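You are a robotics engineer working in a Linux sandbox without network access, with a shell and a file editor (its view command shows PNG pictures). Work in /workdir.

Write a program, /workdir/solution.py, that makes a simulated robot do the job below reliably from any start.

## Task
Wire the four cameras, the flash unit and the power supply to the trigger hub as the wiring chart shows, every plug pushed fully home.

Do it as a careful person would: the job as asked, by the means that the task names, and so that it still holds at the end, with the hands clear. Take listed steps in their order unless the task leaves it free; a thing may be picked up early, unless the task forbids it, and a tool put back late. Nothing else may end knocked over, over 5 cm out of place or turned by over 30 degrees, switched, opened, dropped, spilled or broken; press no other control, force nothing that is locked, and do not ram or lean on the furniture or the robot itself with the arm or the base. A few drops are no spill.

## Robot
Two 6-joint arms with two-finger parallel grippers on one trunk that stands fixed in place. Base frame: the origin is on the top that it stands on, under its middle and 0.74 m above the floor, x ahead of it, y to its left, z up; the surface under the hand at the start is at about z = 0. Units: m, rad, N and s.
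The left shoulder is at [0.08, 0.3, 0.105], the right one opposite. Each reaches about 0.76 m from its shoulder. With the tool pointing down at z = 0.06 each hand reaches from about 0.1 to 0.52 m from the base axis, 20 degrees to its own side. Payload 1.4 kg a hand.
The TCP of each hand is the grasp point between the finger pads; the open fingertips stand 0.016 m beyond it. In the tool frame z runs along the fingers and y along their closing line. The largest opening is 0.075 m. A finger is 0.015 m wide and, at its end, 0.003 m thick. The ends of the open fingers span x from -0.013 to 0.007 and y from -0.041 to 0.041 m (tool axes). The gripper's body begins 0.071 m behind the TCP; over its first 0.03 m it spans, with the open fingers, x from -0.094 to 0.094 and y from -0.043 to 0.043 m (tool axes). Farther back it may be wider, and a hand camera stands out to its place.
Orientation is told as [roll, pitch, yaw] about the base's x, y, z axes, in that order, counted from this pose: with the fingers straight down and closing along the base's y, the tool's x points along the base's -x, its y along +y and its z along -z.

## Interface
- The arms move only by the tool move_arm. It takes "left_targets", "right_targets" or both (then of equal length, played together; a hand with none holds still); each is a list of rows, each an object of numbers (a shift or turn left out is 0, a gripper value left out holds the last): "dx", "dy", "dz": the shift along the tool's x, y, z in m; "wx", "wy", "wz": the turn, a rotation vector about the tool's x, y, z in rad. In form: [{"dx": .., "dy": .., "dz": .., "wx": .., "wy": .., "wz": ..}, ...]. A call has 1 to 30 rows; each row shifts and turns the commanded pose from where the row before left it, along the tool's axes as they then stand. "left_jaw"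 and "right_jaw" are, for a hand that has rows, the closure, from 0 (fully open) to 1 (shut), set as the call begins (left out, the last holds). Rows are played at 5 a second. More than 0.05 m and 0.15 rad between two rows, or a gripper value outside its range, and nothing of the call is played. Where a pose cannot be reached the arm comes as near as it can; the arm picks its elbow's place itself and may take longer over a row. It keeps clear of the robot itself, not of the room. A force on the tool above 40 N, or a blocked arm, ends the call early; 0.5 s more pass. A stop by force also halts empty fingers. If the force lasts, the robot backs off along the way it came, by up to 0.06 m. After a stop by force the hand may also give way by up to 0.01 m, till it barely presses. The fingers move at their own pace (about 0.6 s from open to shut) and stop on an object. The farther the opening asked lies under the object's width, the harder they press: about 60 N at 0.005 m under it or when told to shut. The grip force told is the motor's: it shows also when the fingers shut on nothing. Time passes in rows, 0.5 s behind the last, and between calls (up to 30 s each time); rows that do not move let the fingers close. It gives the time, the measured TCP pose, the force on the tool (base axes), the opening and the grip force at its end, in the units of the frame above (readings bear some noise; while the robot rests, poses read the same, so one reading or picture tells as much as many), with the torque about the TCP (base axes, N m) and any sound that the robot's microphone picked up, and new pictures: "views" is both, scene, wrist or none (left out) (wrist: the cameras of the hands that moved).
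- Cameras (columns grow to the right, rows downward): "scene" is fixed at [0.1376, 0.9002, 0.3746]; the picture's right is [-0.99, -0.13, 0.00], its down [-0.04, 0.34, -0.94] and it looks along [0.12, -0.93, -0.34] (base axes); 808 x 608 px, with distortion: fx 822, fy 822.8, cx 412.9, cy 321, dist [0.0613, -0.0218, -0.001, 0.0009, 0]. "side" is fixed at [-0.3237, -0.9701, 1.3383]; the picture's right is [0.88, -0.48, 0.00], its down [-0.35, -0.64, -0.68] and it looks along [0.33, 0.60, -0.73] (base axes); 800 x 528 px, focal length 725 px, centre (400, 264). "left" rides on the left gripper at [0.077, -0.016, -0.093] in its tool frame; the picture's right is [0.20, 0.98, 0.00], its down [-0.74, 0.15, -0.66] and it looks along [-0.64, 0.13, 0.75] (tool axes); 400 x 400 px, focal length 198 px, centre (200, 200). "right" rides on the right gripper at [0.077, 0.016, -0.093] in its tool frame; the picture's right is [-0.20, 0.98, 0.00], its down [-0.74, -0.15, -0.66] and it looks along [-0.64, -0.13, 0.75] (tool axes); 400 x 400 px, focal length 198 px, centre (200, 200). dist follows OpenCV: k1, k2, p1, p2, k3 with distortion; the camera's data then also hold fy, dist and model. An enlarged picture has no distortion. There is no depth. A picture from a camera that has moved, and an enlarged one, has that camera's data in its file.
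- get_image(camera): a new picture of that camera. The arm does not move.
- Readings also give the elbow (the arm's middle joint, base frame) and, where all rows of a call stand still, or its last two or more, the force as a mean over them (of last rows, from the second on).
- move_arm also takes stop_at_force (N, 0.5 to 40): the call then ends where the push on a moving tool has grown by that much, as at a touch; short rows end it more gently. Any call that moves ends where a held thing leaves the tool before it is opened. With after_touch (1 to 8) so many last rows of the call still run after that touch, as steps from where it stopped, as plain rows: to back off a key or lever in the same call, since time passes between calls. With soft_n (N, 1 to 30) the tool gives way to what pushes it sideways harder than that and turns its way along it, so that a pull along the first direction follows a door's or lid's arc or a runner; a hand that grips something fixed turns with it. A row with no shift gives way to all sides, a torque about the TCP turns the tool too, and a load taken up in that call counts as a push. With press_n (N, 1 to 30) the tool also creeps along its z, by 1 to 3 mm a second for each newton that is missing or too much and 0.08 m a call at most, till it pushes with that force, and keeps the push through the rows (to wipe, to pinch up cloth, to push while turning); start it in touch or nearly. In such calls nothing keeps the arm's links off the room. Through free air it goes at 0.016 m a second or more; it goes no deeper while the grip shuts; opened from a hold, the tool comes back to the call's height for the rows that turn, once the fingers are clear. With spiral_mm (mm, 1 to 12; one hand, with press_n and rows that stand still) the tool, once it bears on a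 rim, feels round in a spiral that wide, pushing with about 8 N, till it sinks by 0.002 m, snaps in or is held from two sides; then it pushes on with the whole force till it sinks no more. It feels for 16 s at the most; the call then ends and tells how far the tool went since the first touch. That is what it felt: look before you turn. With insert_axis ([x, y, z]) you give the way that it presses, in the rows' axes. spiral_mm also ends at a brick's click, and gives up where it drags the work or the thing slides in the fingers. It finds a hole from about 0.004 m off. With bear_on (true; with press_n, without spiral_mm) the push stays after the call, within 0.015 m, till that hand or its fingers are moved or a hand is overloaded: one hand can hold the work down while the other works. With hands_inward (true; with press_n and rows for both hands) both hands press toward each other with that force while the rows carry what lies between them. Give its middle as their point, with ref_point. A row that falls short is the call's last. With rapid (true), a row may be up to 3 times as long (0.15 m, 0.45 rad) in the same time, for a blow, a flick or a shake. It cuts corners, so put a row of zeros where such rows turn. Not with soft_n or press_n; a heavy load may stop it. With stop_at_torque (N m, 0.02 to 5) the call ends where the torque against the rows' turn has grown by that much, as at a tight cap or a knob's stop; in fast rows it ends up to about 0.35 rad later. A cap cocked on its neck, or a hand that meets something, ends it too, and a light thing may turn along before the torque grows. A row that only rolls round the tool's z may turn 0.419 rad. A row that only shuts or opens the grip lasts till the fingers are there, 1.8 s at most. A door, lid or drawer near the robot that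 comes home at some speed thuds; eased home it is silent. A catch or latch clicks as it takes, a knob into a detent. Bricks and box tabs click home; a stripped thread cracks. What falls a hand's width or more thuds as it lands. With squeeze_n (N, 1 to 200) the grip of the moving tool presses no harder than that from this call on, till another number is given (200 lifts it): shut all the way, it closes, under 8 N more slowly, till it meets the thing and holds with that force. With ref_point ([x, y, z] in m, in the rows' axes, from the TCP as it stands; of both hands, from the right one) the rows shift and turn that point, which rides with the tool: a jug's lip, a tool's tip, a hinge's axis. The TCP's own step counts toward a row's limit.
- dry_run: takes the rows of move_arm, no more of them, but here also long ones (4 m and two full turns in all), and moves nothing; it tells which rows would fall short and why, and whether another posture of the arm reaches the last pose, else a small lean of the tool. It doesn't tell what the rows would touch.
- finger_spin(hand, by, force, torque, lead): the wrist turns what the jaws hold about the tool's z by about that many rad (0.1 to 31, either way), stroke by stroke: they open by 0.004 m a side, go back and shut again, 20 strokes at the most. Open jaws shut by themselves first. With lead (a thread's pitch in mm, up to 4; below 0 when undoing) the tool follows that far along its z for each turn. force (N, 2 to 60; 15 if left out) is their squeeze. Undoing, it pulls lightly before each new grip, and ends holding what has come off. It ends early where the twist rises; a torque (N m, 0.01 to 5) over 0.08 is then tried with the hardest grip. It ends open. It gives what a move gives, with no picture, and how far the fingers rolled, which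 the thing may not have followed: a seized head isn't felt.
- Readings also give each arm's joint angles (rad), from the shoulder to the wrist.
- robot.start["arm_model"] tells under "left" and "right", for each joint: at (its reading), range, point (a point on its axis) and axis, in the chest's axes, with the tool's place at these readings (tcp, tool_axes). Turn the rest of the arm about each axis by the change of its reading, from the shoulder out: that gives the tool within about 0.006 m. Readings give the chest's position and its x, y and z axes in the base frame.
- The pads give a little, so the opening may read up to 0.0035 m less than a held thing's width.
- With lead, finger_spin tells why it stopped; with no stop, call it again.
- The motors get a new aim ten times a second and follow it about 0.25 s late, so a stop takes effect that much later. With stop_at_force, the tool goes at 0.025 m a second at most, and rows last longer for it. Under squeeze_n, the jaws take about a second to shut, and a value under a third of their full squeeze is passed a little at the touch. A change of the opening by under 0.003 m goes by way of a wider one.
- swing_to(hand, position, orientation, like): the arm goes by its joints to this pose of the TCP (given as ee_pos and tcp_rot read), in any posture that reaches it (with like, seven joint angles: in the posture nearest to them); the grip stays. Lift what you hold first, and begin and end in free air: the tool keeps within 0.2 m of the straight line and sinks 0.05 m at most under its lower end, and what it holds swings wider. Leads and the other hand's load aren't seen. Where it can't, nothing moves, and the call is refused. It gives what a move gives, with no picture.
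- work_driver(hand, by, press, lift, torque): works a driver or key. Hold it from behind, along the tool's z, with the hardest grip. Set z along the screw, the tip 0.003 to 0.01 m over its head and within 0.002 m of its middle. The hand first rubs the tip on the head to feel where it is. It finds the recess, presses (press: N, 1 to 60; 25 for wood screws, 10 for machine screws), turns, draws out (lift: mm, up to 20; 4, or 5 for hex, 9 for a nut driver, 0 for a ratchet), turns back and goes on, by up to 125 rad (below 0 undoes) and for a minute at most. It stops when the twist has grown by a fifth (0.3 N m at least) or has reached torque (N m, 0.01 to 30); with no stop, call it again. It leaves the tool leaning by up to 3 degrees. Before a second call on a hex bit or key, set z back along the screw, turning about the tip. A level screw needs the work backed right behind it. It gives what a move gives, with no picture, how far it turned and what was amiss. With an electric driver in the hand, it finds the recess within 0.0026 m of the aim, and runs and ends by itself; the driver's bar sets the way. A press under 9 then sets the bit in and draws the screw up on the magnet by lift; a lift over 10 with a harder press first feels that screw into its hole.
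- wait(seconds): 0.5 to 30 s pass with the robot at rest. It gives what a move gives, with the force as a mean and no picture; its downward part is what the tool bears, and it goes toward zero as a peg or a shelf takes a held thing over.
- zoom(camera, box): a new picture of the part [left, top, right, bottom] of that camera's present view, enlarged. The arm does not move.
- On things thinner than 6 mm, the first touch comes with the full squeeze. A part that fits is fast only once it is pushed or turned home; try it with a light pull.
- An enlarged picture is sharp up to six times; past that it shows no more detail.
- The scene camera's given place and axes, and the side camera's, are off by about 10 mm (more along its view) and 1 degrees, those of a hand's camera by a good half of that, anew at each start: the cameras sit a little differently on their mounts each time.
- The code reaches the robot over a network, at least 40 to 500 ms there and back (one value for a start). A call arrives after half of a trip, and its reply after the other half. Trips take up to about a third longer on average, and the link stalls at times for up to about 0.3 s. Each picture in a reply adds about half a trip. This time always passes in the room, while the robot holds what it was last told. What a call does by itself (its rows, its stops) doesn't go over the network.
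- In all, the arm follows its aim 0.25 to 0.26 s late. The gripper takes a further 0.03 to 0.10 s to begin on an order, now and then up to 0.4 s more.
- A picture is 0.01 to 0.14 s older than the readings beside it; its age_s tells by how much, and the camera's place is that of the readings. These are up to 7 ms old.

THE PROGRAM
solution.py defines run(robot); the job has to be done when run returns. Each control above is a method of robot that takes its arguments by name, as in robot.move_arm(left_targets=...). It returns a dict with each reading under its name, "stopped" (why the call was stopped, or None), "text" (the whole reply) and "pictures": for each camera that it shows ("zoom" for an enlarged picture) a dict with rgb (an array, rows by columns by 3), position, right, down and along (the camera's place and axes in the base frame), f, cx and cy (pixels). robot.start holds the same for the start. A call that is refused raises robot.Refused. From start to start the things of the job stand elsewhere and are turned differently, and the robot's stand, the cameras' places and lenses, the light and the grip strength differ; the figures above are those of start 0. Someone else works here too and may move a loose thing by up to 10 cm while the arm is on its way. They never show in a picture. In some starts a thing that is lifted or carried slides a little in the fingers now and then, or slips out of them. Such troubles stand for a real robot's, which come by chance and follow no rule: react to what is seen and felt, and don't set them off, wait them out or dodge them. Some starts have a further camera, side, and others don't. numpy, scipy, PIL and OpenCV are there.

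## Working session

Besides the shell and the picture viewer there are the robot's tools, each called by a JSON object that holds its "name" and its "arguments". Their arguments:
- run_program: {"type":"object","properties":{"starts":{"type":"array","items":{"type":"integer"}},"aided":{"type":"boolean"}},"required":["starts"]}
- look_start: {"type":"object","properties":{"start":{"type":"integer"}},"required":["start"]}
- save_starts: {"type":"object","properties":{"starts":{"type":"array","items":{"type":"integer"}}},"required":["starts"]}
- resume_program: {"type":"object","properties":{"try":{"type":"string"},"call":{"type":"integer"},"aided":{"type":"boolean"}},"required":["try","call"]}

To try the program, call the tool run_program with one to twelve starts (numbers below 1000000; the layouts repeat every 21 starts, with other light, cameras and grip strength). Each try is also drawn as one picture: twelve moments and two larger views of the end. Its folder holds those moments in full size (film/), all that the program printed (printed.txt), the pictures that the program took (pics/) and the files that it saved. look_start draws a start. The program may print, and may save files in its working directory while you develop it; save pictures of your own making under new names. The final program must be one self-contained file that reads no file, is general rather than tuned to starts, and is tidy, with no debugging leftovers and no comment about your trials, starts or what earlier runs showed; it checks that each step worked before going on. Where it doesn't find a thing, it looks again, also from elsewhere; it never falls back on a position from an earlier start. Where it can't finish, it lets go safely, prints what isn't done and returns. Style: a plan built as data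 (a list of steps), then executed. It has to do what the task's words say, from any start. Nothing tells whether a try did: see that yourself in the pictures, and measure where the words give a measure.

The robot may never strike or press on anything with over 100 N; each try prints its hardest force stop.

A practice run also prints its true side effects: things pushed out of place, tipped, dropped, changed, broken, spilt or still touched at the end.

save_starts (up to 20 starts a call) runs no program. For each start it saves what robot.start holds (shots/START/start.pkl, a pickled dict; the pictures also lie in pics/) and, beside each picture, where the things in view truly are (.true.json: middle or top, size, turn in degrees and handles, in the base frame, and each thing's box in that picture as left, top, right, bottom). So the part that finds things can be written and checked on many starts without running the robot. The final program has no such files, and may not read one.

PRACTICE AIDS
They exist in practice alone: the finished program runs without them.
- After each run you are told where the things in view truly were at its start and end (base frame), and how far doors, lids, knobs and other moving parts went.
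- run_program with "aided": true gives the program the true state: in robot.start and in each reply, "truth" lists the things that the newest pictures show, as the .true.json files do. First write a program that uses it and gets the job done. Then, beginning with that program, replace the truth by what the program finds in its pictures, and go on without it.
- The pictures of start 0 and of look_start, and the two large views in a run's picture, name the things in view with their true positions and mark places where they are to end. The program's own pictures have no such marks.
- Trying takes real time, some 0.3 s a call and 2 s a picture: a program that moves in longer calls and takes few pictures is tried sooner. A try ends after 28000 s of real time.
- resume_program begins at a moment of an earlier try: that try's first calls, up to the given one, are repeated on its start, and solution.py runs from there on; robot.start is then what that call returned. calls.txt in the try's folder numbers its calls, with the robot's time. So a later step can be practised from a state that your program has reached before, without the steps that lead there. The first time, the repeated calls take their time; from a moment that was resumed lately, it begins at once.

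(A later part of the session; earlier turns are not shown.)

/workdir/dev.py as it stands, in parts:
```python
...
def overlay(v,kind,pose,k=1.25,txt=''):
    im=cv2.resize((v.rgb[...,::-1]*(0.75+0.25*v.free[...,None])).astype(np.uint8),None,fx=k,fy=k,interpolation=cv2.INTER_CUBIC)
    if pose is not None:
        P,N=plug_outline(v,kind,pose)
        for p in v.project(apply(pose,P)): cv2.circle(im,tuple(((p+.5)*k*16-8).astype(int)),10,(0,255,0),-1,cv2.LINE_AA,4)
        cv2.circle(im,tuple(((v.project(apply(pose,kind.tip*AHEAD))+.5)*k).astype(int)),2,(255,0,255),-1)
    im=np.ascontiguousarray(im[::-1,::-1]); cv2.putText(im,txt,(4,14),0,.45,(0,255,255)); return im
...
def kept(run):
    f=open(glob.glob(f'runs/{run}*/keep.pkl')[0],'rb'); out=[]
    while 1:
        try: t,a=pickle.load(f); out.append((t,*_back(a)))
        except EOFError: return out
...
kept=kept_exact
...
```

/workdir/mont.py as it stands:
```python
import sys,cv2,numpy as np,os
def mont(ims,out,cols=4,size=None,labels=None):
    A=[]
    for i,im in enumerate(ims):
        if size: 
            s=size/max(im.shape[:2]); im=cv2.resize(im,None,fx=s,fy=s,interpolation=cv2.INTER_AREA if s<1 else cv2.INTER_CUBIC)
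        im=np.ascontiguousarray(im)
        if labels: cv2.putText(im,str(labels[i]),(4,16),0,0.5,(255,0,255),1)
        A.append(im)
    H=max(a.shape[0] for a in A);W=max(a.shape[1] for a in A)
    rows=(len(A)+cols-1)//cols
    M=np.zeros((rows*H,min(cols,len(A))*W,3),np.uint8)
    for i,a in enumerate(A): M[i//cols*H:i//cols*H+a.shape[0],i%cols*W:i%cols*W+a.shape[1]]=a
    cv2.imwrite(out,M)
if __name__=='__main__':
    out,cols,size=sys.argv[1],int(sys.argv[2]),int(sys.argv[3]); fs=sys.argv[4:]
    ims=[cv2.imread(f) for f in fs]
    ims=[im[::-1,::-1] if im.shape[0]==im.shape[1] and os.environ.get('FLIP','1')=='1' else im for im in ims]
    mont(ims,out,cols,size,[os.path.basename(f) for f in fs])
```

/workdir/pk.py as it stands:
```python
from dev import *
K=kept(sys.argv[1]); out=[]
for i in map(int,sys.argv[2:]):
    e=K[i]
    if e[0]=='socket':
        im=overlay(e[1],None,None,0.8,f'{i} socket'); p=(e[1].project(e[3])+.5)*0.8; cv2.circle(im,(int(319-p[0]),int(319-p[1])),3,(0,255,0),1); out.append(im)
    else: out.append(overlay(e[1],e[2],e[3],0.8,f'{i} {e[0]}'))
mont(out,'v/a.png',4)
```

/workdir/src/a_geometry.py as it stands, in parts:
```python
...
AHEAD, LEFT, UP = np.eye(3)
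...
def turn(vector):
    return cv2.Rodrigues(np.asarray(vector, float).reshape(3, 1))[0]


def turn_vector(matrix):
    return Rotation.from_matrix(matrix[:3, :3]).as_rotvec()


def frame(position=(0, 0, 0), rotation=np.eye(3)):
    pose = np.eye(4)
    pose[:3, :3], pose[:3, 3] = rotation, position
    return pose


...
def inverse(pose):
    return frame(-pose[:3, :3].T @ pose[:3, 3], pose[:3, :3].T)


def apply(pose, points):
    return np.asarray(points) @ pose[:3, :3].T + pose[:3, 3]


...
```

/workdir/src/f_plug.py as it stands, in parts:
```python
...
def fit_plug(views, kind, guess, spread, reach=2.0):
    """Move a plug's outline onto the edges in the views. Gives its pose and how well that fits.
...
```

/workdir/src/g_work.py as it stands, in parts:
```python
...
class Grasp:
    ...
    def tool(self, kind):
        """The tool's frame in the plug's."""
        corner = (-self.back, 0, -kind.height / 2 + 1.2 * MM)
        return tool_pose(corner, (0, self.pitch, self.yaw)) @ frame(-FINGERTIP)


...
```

View /workdir/v/a.png

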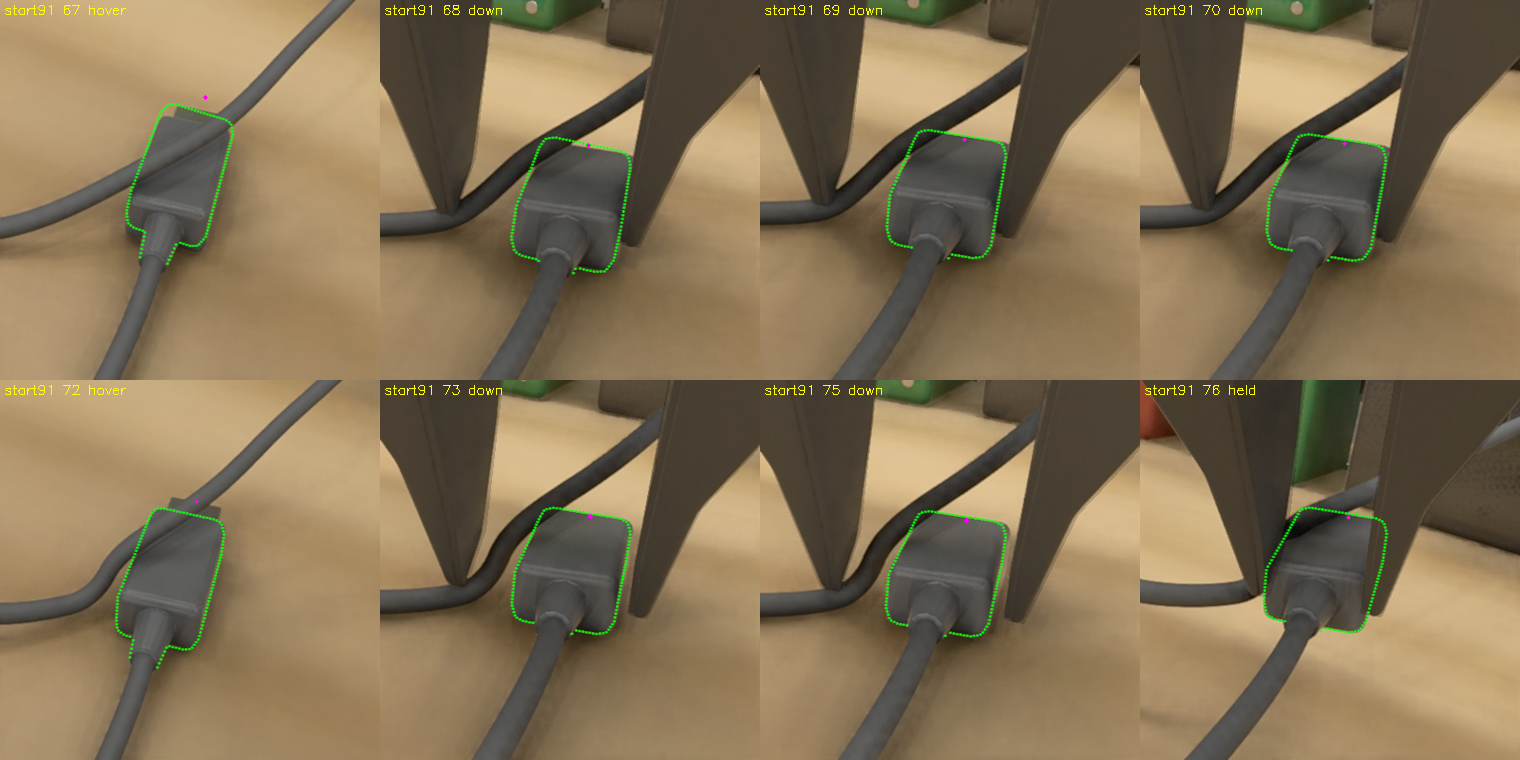

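```bash
cd /workdir && grep -B6 "^TROUBLE" runs/035_start87/dbg.txt | grep -v "^leads" | cut -c1-150 | head -24; sed -n '/CAM 4 right -0.5 24/,/^TROUBLE/p' runs/035_start89/dbg.txt | grep -v "line up\|F 5" | cut -c1-130 | head -60; grep -B2 "CAM 4 right -0.5 24" runs/035_start89/dbg.txt | head -1; cat u45.py | head -30; python u45.py 033 034 035
```

```text
RELAY power [ 10. 345.   6.] 0 -> [-57.5 320.    6. ] -7 left -0.5 0.05 0 POWER
   hover [ 0.8  3.3 -0.2] [1.3 2.  0.7] z 5.8 [0.75, 0.75]
   down [ 0.1 -3.   7.7] z 5.0 0.83 [-3.9 -0.6  3. ] [-0.1  1.8 -5. ]
   down [-0.4 -3.2  6.9] z 4.5 0.82 [-6.6 -1.   7.2] [ 0.1  3.6 -5. ]
   down [-1.5 -2.7  5.8] z 4.2 0.82 [-10.3  -1.8   7.4] [ 1.2  4.7 -5. ]
TROUBLE something is in the fingers' way
--
RELAY power [  8.7 343.7   6. ] 0 -> [-57.5 318.7   6. ] -7 left -0.5 0.05 0 POWER
   hover [ 2.3  5.  -0.5] [1.  1.8 0.7] z 5.5 [0.75, 0.22]
   down [-0.  -3.7  8.7] z 5.0 0.82 [-2.2 -0.3  6.2] [-0.1  2.6 -5. ]
   down [-0.6 -3.   7. ] z 4.4 0.82 [-8.7 -1.7  7. ] [ 0.4  3.7 -5. ]
   down [-1.5 -2.8  6.3] z 4.4 0.83 [-4.7  0.4  7.8] [ 1.3  5.  -5. ]
TROUBLE something is in the fingers' way
--
RELAY power [ 11.2 345.    6. ] 0 -> [-57.5 320.    6. ] -7 left -0.5 0.05 0 POWER
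   hover [-0.3  3.5 -0.6] [1.2 2.  0.7] z 5.4 [0.75, 0.75]
   down [-0.1 -2.8  8.3] z 4.9 0.82 [-1.6  0.1  4.2] [-0.1  1.6 -5. ]
   down [-0.3 -3.1  7.6] z 4.2 0.82 [-6.5 -0.8  6.7] [ 0.2  3.2 -5. ]
   down [-0.9 -3.1  7. ] z 4.3 0.83 [-6.6 -1.4  6.9] [ 0.7  4.1 -5. ]
TROUBLE something is in the fingers' way
--
RELAY power [ 12.5 345.    6. ] 0 -> [-57.5 320.    6. ] -7 left -0.5 0.05 0 POWER
   hover [-1.1  3.5 -0.4] [0.9 1.7 0.6] z 5.6 [0.76, 0.76]
   down [ 0.1 -3.5  9.1] z 4.7 0.82 [-5.1 -0.9  4.1] [ 0.   1.9 -5. ]
PLACE data [-71.3 -50.    5.5] 25 -> CAM 4 right -0.5 24
   hover [0.6 2.7 0.4] [-1.8 -1.9  0.4] z 5.9 [0.63, 0.39, 0.21, 0.14, 0.64, 0.39]
   parted 0.0 [ 2.6 -5.4 -0. ] [ 0.8 -0.3 -0.1] [-2.5 -4.1 -0.4]
   down [ 2.8 -0.7  2. ] z 6.4 0.78 [0.9 0.1 0. ] [-1.2 -0.6 -2.2]
   down [ 2.2 -1.4  0.2] z 6.6 0.81 [ 0.3 -0.3 -0.2] [-2.3 -0.7 -2.3]
   closed 15.6 [1.5 0.4 0.3]
   held [-0.1 -0.1  0.9] [-0.1  0.6  0.1] [0.87, 0.82, 0.85, 0.64, 0.79]
   held [-0.3 -0.1 -0.9] [-0.2  0.4  0.1] [0.74, 0.71, 0.72, 0.51, 0.6]
   held [ 0.1 -0.   0. ] [-0.1  0.9  0.1] [0.74, 0.59, 0.71, 0.57, 0.67]
   socket [0.  1.2 0.1] 0.44 0.71
  try 0 0 0 depth 0.0
   touch [ 1.  -1.4  1.6] [-3.6 -1.5 -1.1] False
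     F 13 [  1.4 -59.8  52.3] [-1.   1.5  0.6] False
  try 1 0 0 depth 0.3
   touch [ 0.9 -0.5  1.5] [-2.6  0.2 -0.7] False
     F 13 [  1.6 -59.   51.8] [-0.5  2.7  0.2] False
  try 2 0 -1.5 depth 0.5
   touch [ 1.4 -0.4  0.2] [-2.7  1.  -2.1] False
     F 13 [  2.3 -59.1  48.8] [-7.3 -3.6 -2.2] False
   held [5.3 0.2 1.5] [-0.1 -5.  -0.1] [0.53, 0.65, 0.62, 0.64, 0.63]
   held [-0.2  0.1  3.2] [-0.2 -6.1  0. ] [0.69, 0.75, 0.71, 0.65, 0.58]
   SECOND look [-0.2  0.1  3.2] [-0.2 -6.1  0. ]
   socket [0.  0.6 0.1] 0.57 1.0
  try 3 0 1.5 depth 1.2
   touch [ 1.4  0.2 -0.2] [-1.6 -0.2  0.3] False
     F 13 [  3.5 -59.9  51.6] [-3.1  1.6 -1.2] False
  try 4 1.5 0 depth 2.0
   touch [ 0.9 -0.7  1.4] [-3.9  0.7 -0.3] False
     F 13 [  3.3 -59.   51.3] [-5.9 -2.4 -0.4] False
  try 5 -1.5 0 depth 2.3
   touch [-1.4 -1.1 -1.6] [-2.7  0.  -0.9] False
     F 13 [  1.2 -62.2  48. ] [-4.3 -0.3 -1.9] False
   held [-0.1 -0.  -3.5] [-0.   4.9  0. ] [0.73, 0.63, 0.75, 0.58, 0.81]
   held [-0.5  0.  -3.7] [-0.1  8.3  0. ] [0.6, 0.59, 0.66, 0.57, 0.75]
   SECOND look [-0.1 -0.  -3.5] [-0.   4.9  0. ]
   socket [0.  1.4 0.2] 0.44 0.71
  try 6 0 0 depth 0.2
   touch [ 1.4 -0.4 -0.8] [-5.5 -3.3 -2. ] False
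     F 13 [  2.  -59.1  49.7] [-3.2 -1.2 -1.8] False
  try 7 1.6 1.6 depth 0.9
   touch [ 0.4 -1.   0.5] [-0.4  1.7  1.1] False
     F 13 [  1.8 -58.1  52.3] [-1.3  3.1  1.3] False
  try 8 -1.6 -1.6 depth 0.6
   touch [ 0.5 -1.5 -0.5] [-2.9  0.4  0.2] False
     F 13 [  1.4 -61.8  48.3] [-1.3  2.2  0.6] False
   held [ 0.2 -0.1 -0.2] [-0.1  1.1  0.1] [0.75, 0.63, 0.74, 0.61, 0.76]
   socket [ 0.   1.2 -0.1] 0.41 0.69
  try 9 -1.6 1.6 depth 0.4
   touch [ 1.1 -0.5  1.4] [0.  2.3 0.6] False
     F 13 [  1.9 -60.8  52.8] [-2.9 -0.9  0.7] False
  try 10 1.6 -1.6 depth 0.8
   touch [ 1.9 -1.9 -0.7] [0.  2.6 0.7] False
     F 13 [  3.8 -59.2  47.6] [ 1.2  3.6 -0.3] False
  try 11 0 3 depth 2.0
   touch [-0.  -1.  -2.5] [-5.  -2.  -0.5] False
     F 13 [  2.4 -60.   50.4] [1.2 5.8 0.9] False
   held [ 0.2 -0.  -0.6] [-0.1  1.   0. ] [0.78, 0.7, 0.76, 0.66, 0.79]
   socket [0.  1.  0.2] 0.55 0.91
  try 12 0 -3 depth 1.4
   touch [ 1.7 -0.8 -0.4] [ 2.   3.1 -1.2] False
      [77 table t=1166]
import glob,re,sys
for run in sys.argv[1:]:
  for d in sorted(glob.glob(f'runs/{run}_start*')):
    L=open(d+'/dbg.txt').read().split('\n'); n=-1
    idx=[i for i,l in enumerate(L) if l.startswith(('PLACE','RELAY'))]+[len(L)]
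    # keep index
    cnt=[];k=0
    for l in L:
        cnt.append(k)
        if re.match(r'\s+\[(\d+) (table|lost)',l): k=int(re.match(r'\s+\[(\d+)',l).group(1))+1
        elif re.match(r'\s+(down|held|socket|seat) ',l) or (l.startswith('   hover') and ' z ' in l): k+=1
    for a,b in zip(idx,idx[1:]):
        blk=L[a:b]; p=[l for l in blk if 'parted' in l]
        if not p or not blk[0].startswith('PLACE'): continue
        res=next((l for l in blk if 'TROUBLE' in l or 'HOME' in l),'?')
        print(d[5:],cnt[a],re.sub(r'\s+',' ',blk[0][6:]).replace(' from the left',''),'|',re.sub(r'\s+',' ',p[0][10:])[:28],'|',res.strip()[:45])
033_start63 27 data [-137.5 -86.3 5.5] -85 -> CAM 2 left -0.5 11 | 0.0 [11.9 1.1 0. ] [0.9 0.3  | HOME CAM 2 after 1
033_start63 35 data [-182.5 135. 5.5] -30 -> CAM 1 left -0.5 26 | 0.0 [0. 0. 0.] [-0.3 -0.2 0. | HOME CAM 1 after 1
033_start63 75 data [ -88.8 -165. 5.5] 15 -> CAM 3 right -0.5 3 | 0.0 [-4.5 17.4 0. ] [-0.6 1. | HOME CAM 3 after 1
033_start64 65 power [-75. 170. 6.] -25 -> POWER left -0.5 8 | 0.0 [0. 0. 0.] [ 0.1 0. -0.1 | HOME POWER after 1
033_start64 89 data [-113.8 141.2 5.5] -5 -> CAM 1 left -0.5 10 | 29.999999999999993 [-0.4 -3. | HOME CAM 1 after 1
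033_start65 35 data [-102.5 -40. 5.5] 15 -> CAM 3 left -0.5 25 | 0.0 [-0. 0. 0.] [ 0.2 0.5 -0 | HOME CAM 3 after 1
033_start65 67 data [-92.5 170. 5.5] 10 -> CAM 1 left -0.5 11 | 0.0 [-1.1 5.9 0. ] [-0.2 1.8 | HOME CAM 1 after 1
033_start66 43 data [-145. -85. 5.5] -75 -> CAM 2 left -0.5 7 | 0.0 [17.3 5.1 0. ] [-0.1 -0. | HOME CAM 2 after 1
033_start66 77 data [ -67.5 -188.8 5.5] 25 -> camera 4 right -0.5 25 | 0.0 [ 2.7 -5.4 -0. ] [-0.4 0 | HOME camera 4 from the left after 1
033_start66 94 data [-75. -73.8 5.5] 55 -> CAM 3 right -0.5 12 | 20.0 [-0. 0. 0.] [ 0.7 0. -0 | HOME CAM 3 after 1
033_start67 49 data [-120. 88.7 5.5] 40 -> camera 2 left -0.5 8 | 19.99999999999999 [-0. 0. 0. | HOME camera 2 from the left after 1
033_start67 57 power [-98.8 252.5 6. ] -35 -> the supply's OUT left -0.5 33 | 0.0 [0. 0. 0.] [0.1 0.2 0.2] | HOME the supply's OUT after 1
033_start67 65 power [-115. 180. 6.] -45 -> POWER left -0.5 26 | 0.0 [0. 0. 0.] [ 0.5 -0. 1.  | HOME POWER after 2
033_start68 38 power [-120. 178.7 6. ] -10 -> POWER left -0.5 24 | 0.0 [0. 0. 0.] [ 1. -1.1 0.2 | HOME POWER after 1
033_start68 81 data [-125. -98.8 5.5] -35 -> camera 3 right -0.5 20 | 0.0 [0. 0. 0.] [0.7 0.3 1.6] | HOME camera 3 from the left after 1
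033_start68 89 data [-73.8 -48.8 5.5] 25 -> CAM 4 right -0.5 22 | 0.0 [-0. 0. 0.] [-0.2 0. 0.7 | HOME CAM 4 after 1
033_start69 55 data [-161.3 -133.8 5.5] -90 -> camera 3 left -0.6 13 | 0.0 [-18. 0.3 -0. ] [-1.9 1. | HOME camera 3 from the left after 1
033_start70 43 data [ -96.3 -106.3 5.5] 20 -> CAM 3 right -0.5 7 | 0.0 [-0. 0. 0.] [ 0.2 -1.1 - | HOME CAM 3 after 1
033_start70 67 data [-122.5 85. 5.5] 15 -> camera 2 left -0.5 4 | 30.0 [-0. 0. 0.] [1.5 0.1 0. | HOME camera 2 from the left after 5
033_start72 22 data [-86.3 -37.5 5.5] -20 -> camera 4 right -0.5 25 | 0.0 [0. 0. 0.] [-0.2 -1. -0. | HOME camera 4 from the left after 1
033_start72 30 data [-81.3 -65. 5.5] 35 -> CAM 3 right -0.5 2 | 15.0 [-0. 0. 0.] [ 0.2 0.5 - | HOME CAM 3 after 1
033_start72 79 data [-145. 131.2 5.5] -10 -> CAM 1 left -0.5 17 | 0.0 [0. 0. 0.] [ 0.1 -0.3 0. | HOME CAM 1 after 1
033_start72 87 data [-131.3 198.7 5.5] -10 -> camera 1 left -0.5 22 | 0.0 [ 2.5 11.7 0. ] [ 0.4 -1 | TROUBLE the fingers did not get hold of the p
033_start72 100 data [-61.3 130. 5.5] -25 -> camera 2 left -0.5 27 | 0.0 [0. 0. 0.] [ 0.3 -0.1 0. | HOME camera 2 from the left after 1
033_start73 35 data [-102.5 173.7 5.5] 30 -> CAM 1 left -0.5 17 | 0.0 [-1.5 2.6 0. ] [-0.2 -0. | HOME CAM 1 after 1
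033_start74 38 data [-86.3 158.7 5.5] -10 -> CAM 1 left -0.5 2 | 0.0 [ 2.3 17.8 0. ] [0.7 0.1 | HOME CAM 1 after 1
033_start74 78 data [ -72.5 -162.5 5.5] 10 -> CAM 3 right -0.5 3 | 0.0 [-3.4 17.7 0. ] [1.1 1.  | HOME CAM 3 after 1
033_start82 44 data [-67.5 81.2 5.5] -5 -> CAM 2 left -0.6 19 | 0.0 [0. 0. 0.] [-0.2 -0.3 -0 | HOME CAM 2 after 1
033_start82 76 data [-145. -153.8 5.5] -20 -> CAM 3 right -0.5 6 | 0.0 [ 4.6 17.4 0. ] [0.3 0.6 | TROUBLE the fingers do not hold the plug by i
033_start82 81 data [-113.8 -113.8 5.5] 45 -> CAM 3 right -0.5 42 | 0.0 [-0. 0. 0.] [ 0.1 -0.7 0 | HOME CAM 3 after 1
034_start71 38 data [-96.3 -42.5 5.5] -10 -> CAM 3 left -0.5 22 | 0.0 [0.8 5.9 0. ] [-0. 0.4 - | HOME CAM 3 after 1
034_start75 45 data [-72.5 -35. 5.5] 25 -> CAM 4 right -0.5 9 | 0.0 [ 7.9 -16.2 -0. ] [ 1. 0 | HOME CAM 4 after 1
034_start75 71 data [-112.5 151.2 5.5] 30 -> CAM 1 left -0.5 1 | 0.0 [ 9.2 -18.9 -0. ] [-0.2  | TROUBLE something is in the fingers' way
034_start75 76 data [-108.8 155. 5.5] 20 -> CAM 1 left -0.5 2 | 0.0 [ 9.1 -18.9 -0. ] [ 1.2  | TROUBLE something is in the fingers' way
034_start75 81 data [-105. 152.5 5.5] 20 -> CAM 1 left -0.5 3 | 4.999999999999997 [ 8.4 -19. | HOME CAM 1 after 1
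034_start76 78 data [-130. -157.5 5.5] 35 -> CAM 3 right -0.5 5 | 24.999999999999993 [-0. 0. 0 | HOME CAM 3 after 1
034_start77 27 data [-77.5 -85. 5.5] -10 -> camera 4 right -0.5 23 | 0.0 [0. 0. 0.] [-0.2 -0.1 0. | HOME camera 4 from the left after 1
034_start77 59 data [-67.5 27.5 5.5] -50 -> CAM 1 left -0.6 6 | 15.000000000000005 [0. 0. 0. | HOME CAM 1 after 1
034_start77 75 power [-107.5 205. 6. ] -30 -> POWER left -0.5 9 | 29.999999999999996 [0. 0. 0. | HOME POWER after 1
034_start78 37 data [-143.8 148.7 5.5] 0 -> CAM 1 left -0.5 10 | 5.0 [-0. 0. 0.] [-0.5 -1.1 - | HOME CAM 1 after 1
034_start78 77 data [-127.5 -196.3 5.5] -55 -> CAM 3 right -0.5 39 | 0.0 [7.4 5.1 0. ] [ 0.3 0.2  | HOME CAM 3 after 1
034_start79 27 data [-98.8 -80. 5.5] -15 -> camera 4 right -0.5 15 | 0.0 [-0.7 -2.9 -0. ] [-0.6 - | HOME camera 4 from the left after 1
034_start79 70 data [-92.5 158.7 5.5] -20 -> CAM 1 left -0.5 2 | 29.999999999999996 [0. 0. 0. | HOME CAM 1 after 1
034_start80 36 data [-96.3 148.7 5.5] -20 -> CAM 1 left -0.5 9 | 0.0 [ -7.2 -19.7 -0. ] [ 0.3 | HOME CAM 1 after 1
034_start80 77 data [-125. -216.3 5.5] -50 -> camera 3 right -0.5 20 | 0.0 [0. 0. 0.] [0.4 1. 0.4]  | HOME camera 3 from the left after 1
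034_start81 19 data [-101.3 -27.5 5.5] 35 -> CAM 3 left -0.5 38 | 0.0 [-0. 0. 0.] [-0.7 0.8 -1 | HOME CAM 3 after 1
034_start81 28 data [-63.8 -81.1 5.8] 14 -> camera 4 right -0.6 20 | 0.0 [ 0.7 -2.9 -0. ] [ 0.5 0 | HOME camera 4 from the left after 1
034_start81 74 data [-75. 98.7 5.5] -35 -> CAM 2 left -0.5 34 | 0.0 [0. 0. 0.] [0.3 0.4 0.6] | HOME CAM 2 after 1
034_start83 37 data [-86.3 95. 5.5] -30 -> CAM 2 left -0.5 27 | 0.0 [0. 0. 0.] [0.5 0.5 0.3] | HOME CAM 2 after 1
034_start83 71 data [ -95. -188.8 5.5] -5 -> camera 4 right -0.5 28 | 0.0 [0. 0. 0.] [0.3 0.3 0.4] | HOME camera 4 from the left after 1
034_start85 41 data [-130. 133.7 5.5] -10 -> CAM 1 left -0.5 10 | 0.0 [ -3.6 -20.7 -0. ] [0.8  | TROUBLE the lead is caught
034_start85 63 power [-106.3 250. 6. ] 60 -> the supply's OUT left -0.5 33 | 0.0 [-0. 0. 0.] [-0.5 0.2 -0 | HOME the supply's OUT after 2
034_start85 76 power [-68.8 105. 6. ] -45 -> POWER left -0.5 42 | 0.0 [0. 0. 0.] [-1.3 -0. -0. | HOME POWER after 1
034_start90 40 data [-77.5 -11.3 5.5] 25 -> CAM 3 left -0.5 34 | 0.0 [ 1.2 -2.8 -0. ] [ 4.9 - | HOME CAM 3 after 1
035_start84 27 data [-140. -80. 5.5] -85 -> CAM 2 left -0.5 4 | 0.0 [6. 0.4 0. ] [0.7 0.1 0. | HOME CAM 2 after 1
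035_start84 37 data [-183.8 136.2 5.5] -30 -> CAM 1 left -0.5 27 | 0.0 [0. 0. 0.] [ 0.4 -1.2 0. | HOME CAM 1 after 1
035_start84 77 data [ -88.8 -165. 5.5] 15 -> CAM 3 right -0.5 3 | 0.0 [-4.5 17.4 0. ] [ 0.3 0. | HOME CAM 3 after 1
035_start86 35 data [-105. -40. 5.5] 15 -> CAM 3 left -0.5 26 | 0.0 [-0. 0. 0.] [ 0.3 0.9 -0 | HOME CAM 3 after 1
035_start86 67 data [-95. 168.7 5.5] 10 -> CAM 1 left -0.5 11 | 0.0 [-1.1 5.9 0. ] [-0.7 -0. | HOME CAM 1 after 1
035_start87 44 data [-143.8 -81.3 5.5] -80 -> CAM 2 left -0.5 4 | 0.0 [20.6 3.9 0. ] [-0.2 0.3 | HOME CAM 2 after 1
035_start87 94 power [-72.5 253.7 6. ] 35 -> the supply's OUT left -0.6 29 | 0.0 [-0. 0. 0.] [ 1.7 -0.4 0 | HOME the supply's OUT after 1
035_start87 102 data [ -67.5 -188.8 5.5] 25 -> camera 4 right -0.5 25 | 0.0 [ 2.6 -5.4 -0. ] [-0.3 0 | HOME camera 4 from the left after 1
035_start88 49 data [-121.3 90. 5.5] 45 -> camera 2 left -0.5 8 | 19.99999999999999 [-0. 0. 0. | HOME camera 2 from the left after 1
035_start88 57 power [-98.8 252.5 6. ] -30 -> the supply's OUT left -0.5 33 | 0.0 [3.4 5. 0. ] [ 0.6 0.4 - | HOME the supply's OUT after 1
035_start88 65 power [-107.5 185. 6. ] -40 -> POWER left -0.5 26 | 0.0 [0. 0. 0.] [0. 0.3 0.4]  | HOME POWER after 2
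035_start89 38 power [-118.8 177.5 6. ] -5 -> POWER left -0.5 26 | 0.0 [0. 0. 0.] [ 0.1 -0.4 0. | HOME POWER after 1
035_start89 70 data [-123.8 -98.8 5.5] -35 -> camera 3 right -0.5 21 | 0.0 [0. 0. 0.] [ 0.3 -0.4 0. | HOME camera 3 from the left after 1
035_start89 78 data [-71.3 -50. 5.5] 25 -> CAM 4 right -0.5 24 | 0.0 [ 2.6 -5.4 -0. ] [ 0.8 - | TROUBLE the plug did not go into CAM 4
035_start89 96 data [-63.8 -55. 5.5] 25 -> CAM 4 right -0.5 31 | 0.0 [-0. 0. 0.] [-0.2 -0.6 - | HOME CAM 4 after 1
035_start91 43 data [ -92.5 -117.5 5.5] 15 -> CAM 3 right -0.5 5 | 0.0 [-0.9 2.9 0. ] [ 0.1 -0. | HOME CAM 3 after 1
035_start91 67 data [-122.5 85. 5.5] 15 -> camera 2 left -0.5 4 | 30.000000000000004 [-0. 0. 0 | TROUBLE the left arm stopped: stopped in row 
035_start91 72 data [-120. 87.5 5.5] 10 -> camera 2 left -0.5 7 | 34.99999999999999 [-0. 0. 0. | HOME camera 2 from the left after 2
035_start92 38 data [-97.5 -42.5 5.5] -10 -> CAM 3 left -0.5 22 | 0.0 [0.8 5.9 0. ] [-0.3 0.8  | HOME CAM 3 after 1
035_start93 22 data [-91.3 -46.3 5.5] -20 -> camera 4 right -0.5 17 | 15.000000000000004 [0. 0. 0. | HOME camera 4 from the left after 1
035_start93 30 data [-87.5 -65. 5.5] 40 -> CAM 3 right -0.5 2 | 19.999999999999993 [-0. 0. 0 | HOME CAM 3 after 1
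035_start93 81 data [-145. 132.5 5.5] -10 -> CAM 1 left -0.5 17 | 0.0 [0. 0. 0.] [ 0.4 -1.5 -0 | HOME CAM 1 after 1
035_start93 89 data [-128.8 198.7 5.5] -10 -> camera 1 left -0.5 24 | 0.0 [1.8 8.8 0. ] [-0.2 0.3  | HOME camera 1 from the left after 2
035_start93 100 data [-62.5 130. 5.5] -25 -> camera 2 left -0.5 27 | 0.0 [0. 0. 0.] [0.9 0.3 0.9] | HOME camera 2 from the left after 2
035_start93 108 data [-105. 36.2 5.5] -40 -> CAM 2 right -0.5 34 | 0.0 [0. 0. 0.] [-0.3 -0.5 -0 | HOME CAM 2 after 1
035_start94 35 data [-100. 173.7 5.5] 30 -> CAM 1 left -0.5 17 | 0.0 [-1.5 2.6 0. ] [-0.4 -0. | HOME CAM 1 after 1
035_start95 22 data [-70. -86.3 5.5] 10 -> camera 3 right -0.5 26 | 0.0 [-0. 0. 0.] [0.6 1.1 1.  | HOME camera 3 from the left after 1
035_start95 38 data [-86.3 160. 5.5] -5 -> CAM 1 left -0.5 1 | 0.0 [ 2. 17.9 0. ] [-1.8 -0. | HOME CAM 1 after 1
035_start95 79 data [ -70. -163.8 5.5] 10 -> CAM 3 right -0.6 1 | 0.0 [-4.3 20.6 0. ] [-0.8 0. | HOME CAM 3 after 1
035_start96 43 data [-73.8 -36.3 5.5] 25 -> CAM 4 right -0.5 10 | 0.0 [ 6.3 -13.6 -0. ] [-0.3  | HOME CAM 4 after 1
035_start96 69 data [-112.5 150. 5.5] 25 -> CAM 1 left -0.5 3 | 0.0 [ 7.8 -16.2 -0. ] [-0. - | HOME CAM 1 after 1
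035_start97 79 data [-130. -158.8 5.5] 35 -> CAM 3 right -0.5 6 | 24.999999999999993 [-0. 0. 0 | HOME CAM 3 after 1
```

```bash
cd /workdir && rm -f v/a.png; python pk.py 035_start89 78 80 81 82 83 84 85 86 87 88 91 94; cp v/a.png v/b.png; grep -m2 -B1 "RELAY" runs/035_start87/dbg.txt | cut -c1-40; grep "table" runs/035_start87/dbg.txt | tr -d '\n'
```

```text
leads [(300, 7, 414, 0, 1.15), (100, 10,
RELAY power [ 10. 345.   6.] 0 -> [-57.5
--
leads [(300, 10, 412, 0, 1.15), (100, 9,
RELAY power [  8.7 343.7   6. ] 0 -> [-5
      [2 table t=236]      [10 table t=354]      [18 table t=451]      [26 table t=538]      [34 table t=615]      [43 table t=709]      [54 table t=830]      [59 table t=871]      [64 table t=913]      [69 table t=955]      [74 table t=1000]      [79 table t=1045]      [84 table t=1099]      [93 table t=1189]      [101 table t=1265]      [109 table t=1339]      [117 table t=1409]      [125 table t=1470]
```

View /workdir/v/b.png

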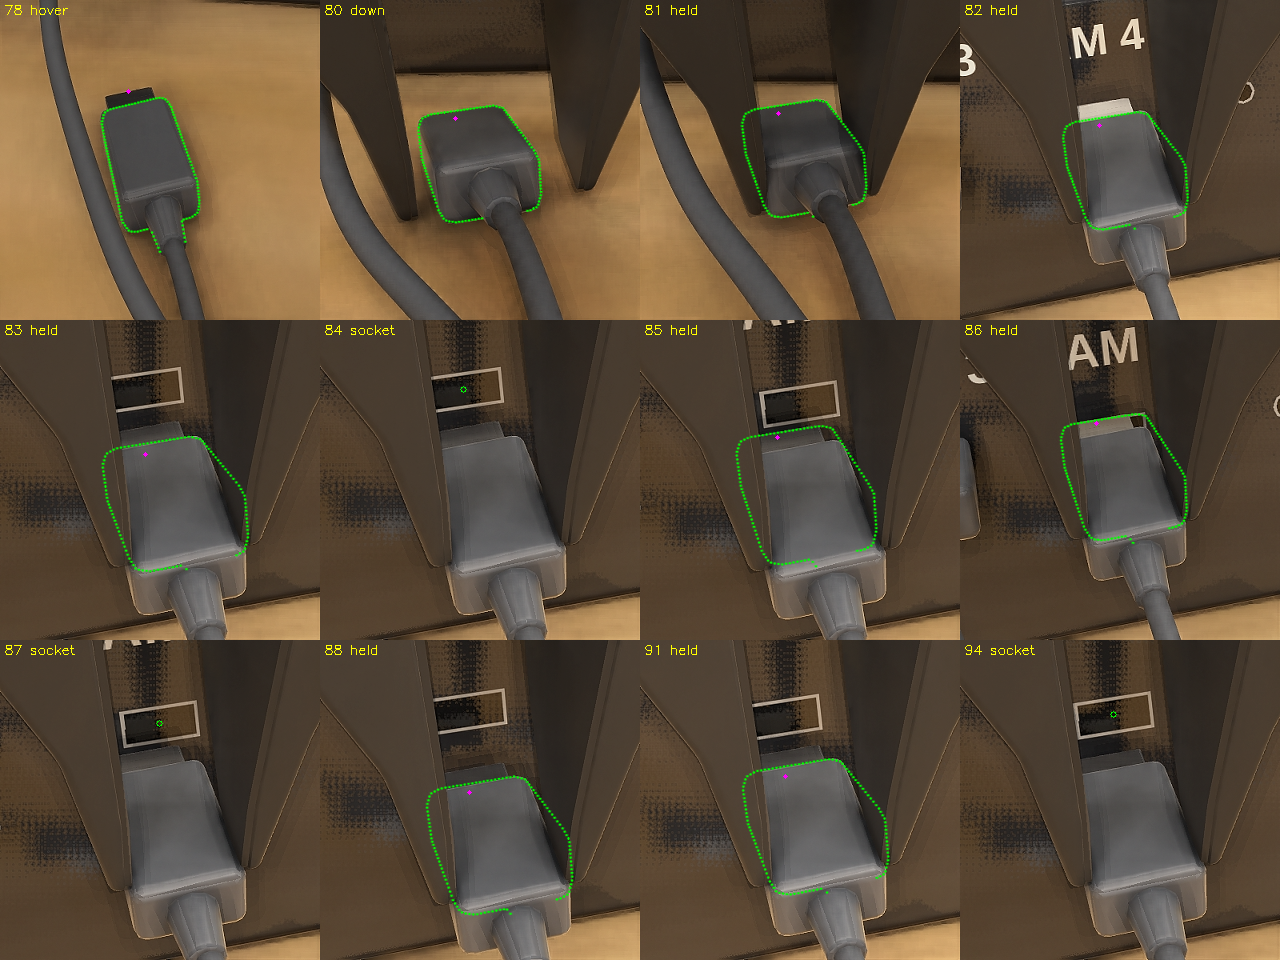

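```bash
cd /workdir && cat > u63.py <<'EOF'
from dev import *
out=[]
for spec in sys.argv[1:]:
    run,idx=spec.split(':'); K=kept(run); idx=list(map(int,idx.split(',')))
    e=K[idx[0]]; held=inverse(e[1].tool)@e[3]
    for i in idx[1:]:
        v,kind=K[i][1],K[i][2]; R=[]
        for tilt in np.arange(-0.6,0.61,0.15):
          for x in (-0.005,0,0.005):
            for z in (-0.003,0,0.003):
                p=np.array([-0.02,0,0]); g=v.tool@held@frame(p+(x,0,z),turn(tilt*LEFT))@frame(-p)
                pose,fit=fit_plug([v],kind,g,(0.002,0.0004,0.002,0.015,0.05,0.01))
                s=inverse(v.tool@held)@pose; R.append((fit,pose,s,(round(tilt,2),x,z)))
        R.sort(key=lambda r:-r[0]); seen=[]
        for r in R:
            t=np.degrees(turn_vector(r[2])[1]); m=(apply(r[2],p)-p)*1000
            if all(abs(t-a)>3 or np.linalg.norm(m-b)>2 for a,b in seen):
                seen.append((t,m)); print(run,i,round(r[0],2),'tilt',round(t,1),'pivot moved',m.round(1),r[3])
                out.append((255*(overlay(v,kind,r[1],0.7,f'{i} {r[0]:.2f} {t:.0f}')/255)**0.7).astype(np.uint8))
            if len(seen)==2: break
mont(out,'v/a.png',6)
EOF
rm -f v/a.png; python u63.py 035_start89:81,82,83,88 033_start68:56,57 033_start68:61,62,63 033_start66:87,88
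```

```text
035_start89 82 0.92 tilt -19.4 pivot moved [ 0.1  0.1 -6.1] (np.float64(-0.3), 0, -0.003)
035_start89 82 0.83 tilt -18.0 pivot moved [-1.7  0.4 -5.1] (np.float64(-0.3), -0.005, -0.003)
035_start89 83 0.9 tilt -19.8 pivot moved [ 0.2  0.1 -6. ] (np.float64(-0.3), 0, -0.003)
035_start89 83 0.8 tilt -18.4 pivot moved [-1.6  0.4 -5.1] (np.float64(-0.3), -0.005, -0.003)
035_start89 88 0.9 tilt -18.2 pivot moved [ 0.3  0.1 -6.2] (np.float64(-0.3), 0, -0.003)
035_start89 88 0.8 tilt 4.0 pivot moved [-1.3  0.   0.2] (np.float64(0.15), 0, 0.003)
033_start68 57 0.79 tilt -9.0 pivot moved [-3.5  0.3 -0.3] (np.float64(-0.15), -0.005, -0.003)
033_start68 57 0.78 tilt -15.2 pivot moved [-2.9  0.3 -0.4] (np.float64(-0.3), -0.005, -0.003)
033_start68 62 0.84 tilt 1.3 pivot moved [-4.4  0.2  1.8] (np.float64(0.0), -0.005, 0.003)
033_start68 62 0.84 tilt -0.2 pivot moved [-0.9 -0.   0.3] (np.float64(0.0), 0, 0.003)
033_start68 63 0.85 tilt 1.1 pivot moved [-3.2  0.1  1.3] (np.float64(0.0), -0.005, -0.003)
033_start68 63 0.84 tilt 2.8 pivot moved [-5.2  0.3  2.3] (np.float64(0.15), -0.005, 0.003)
033_start66 88 0.93 tilt -6.6 pivot moved [-2.9  0.2  0.6] (np.float64(-0.15), -0.005, -0.003)
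033_start66 88 0.92 tilt -8.1 pivot moved [-0.9  0.1 -0.3] (np.float64(-0.15), 0, 0.003)
```

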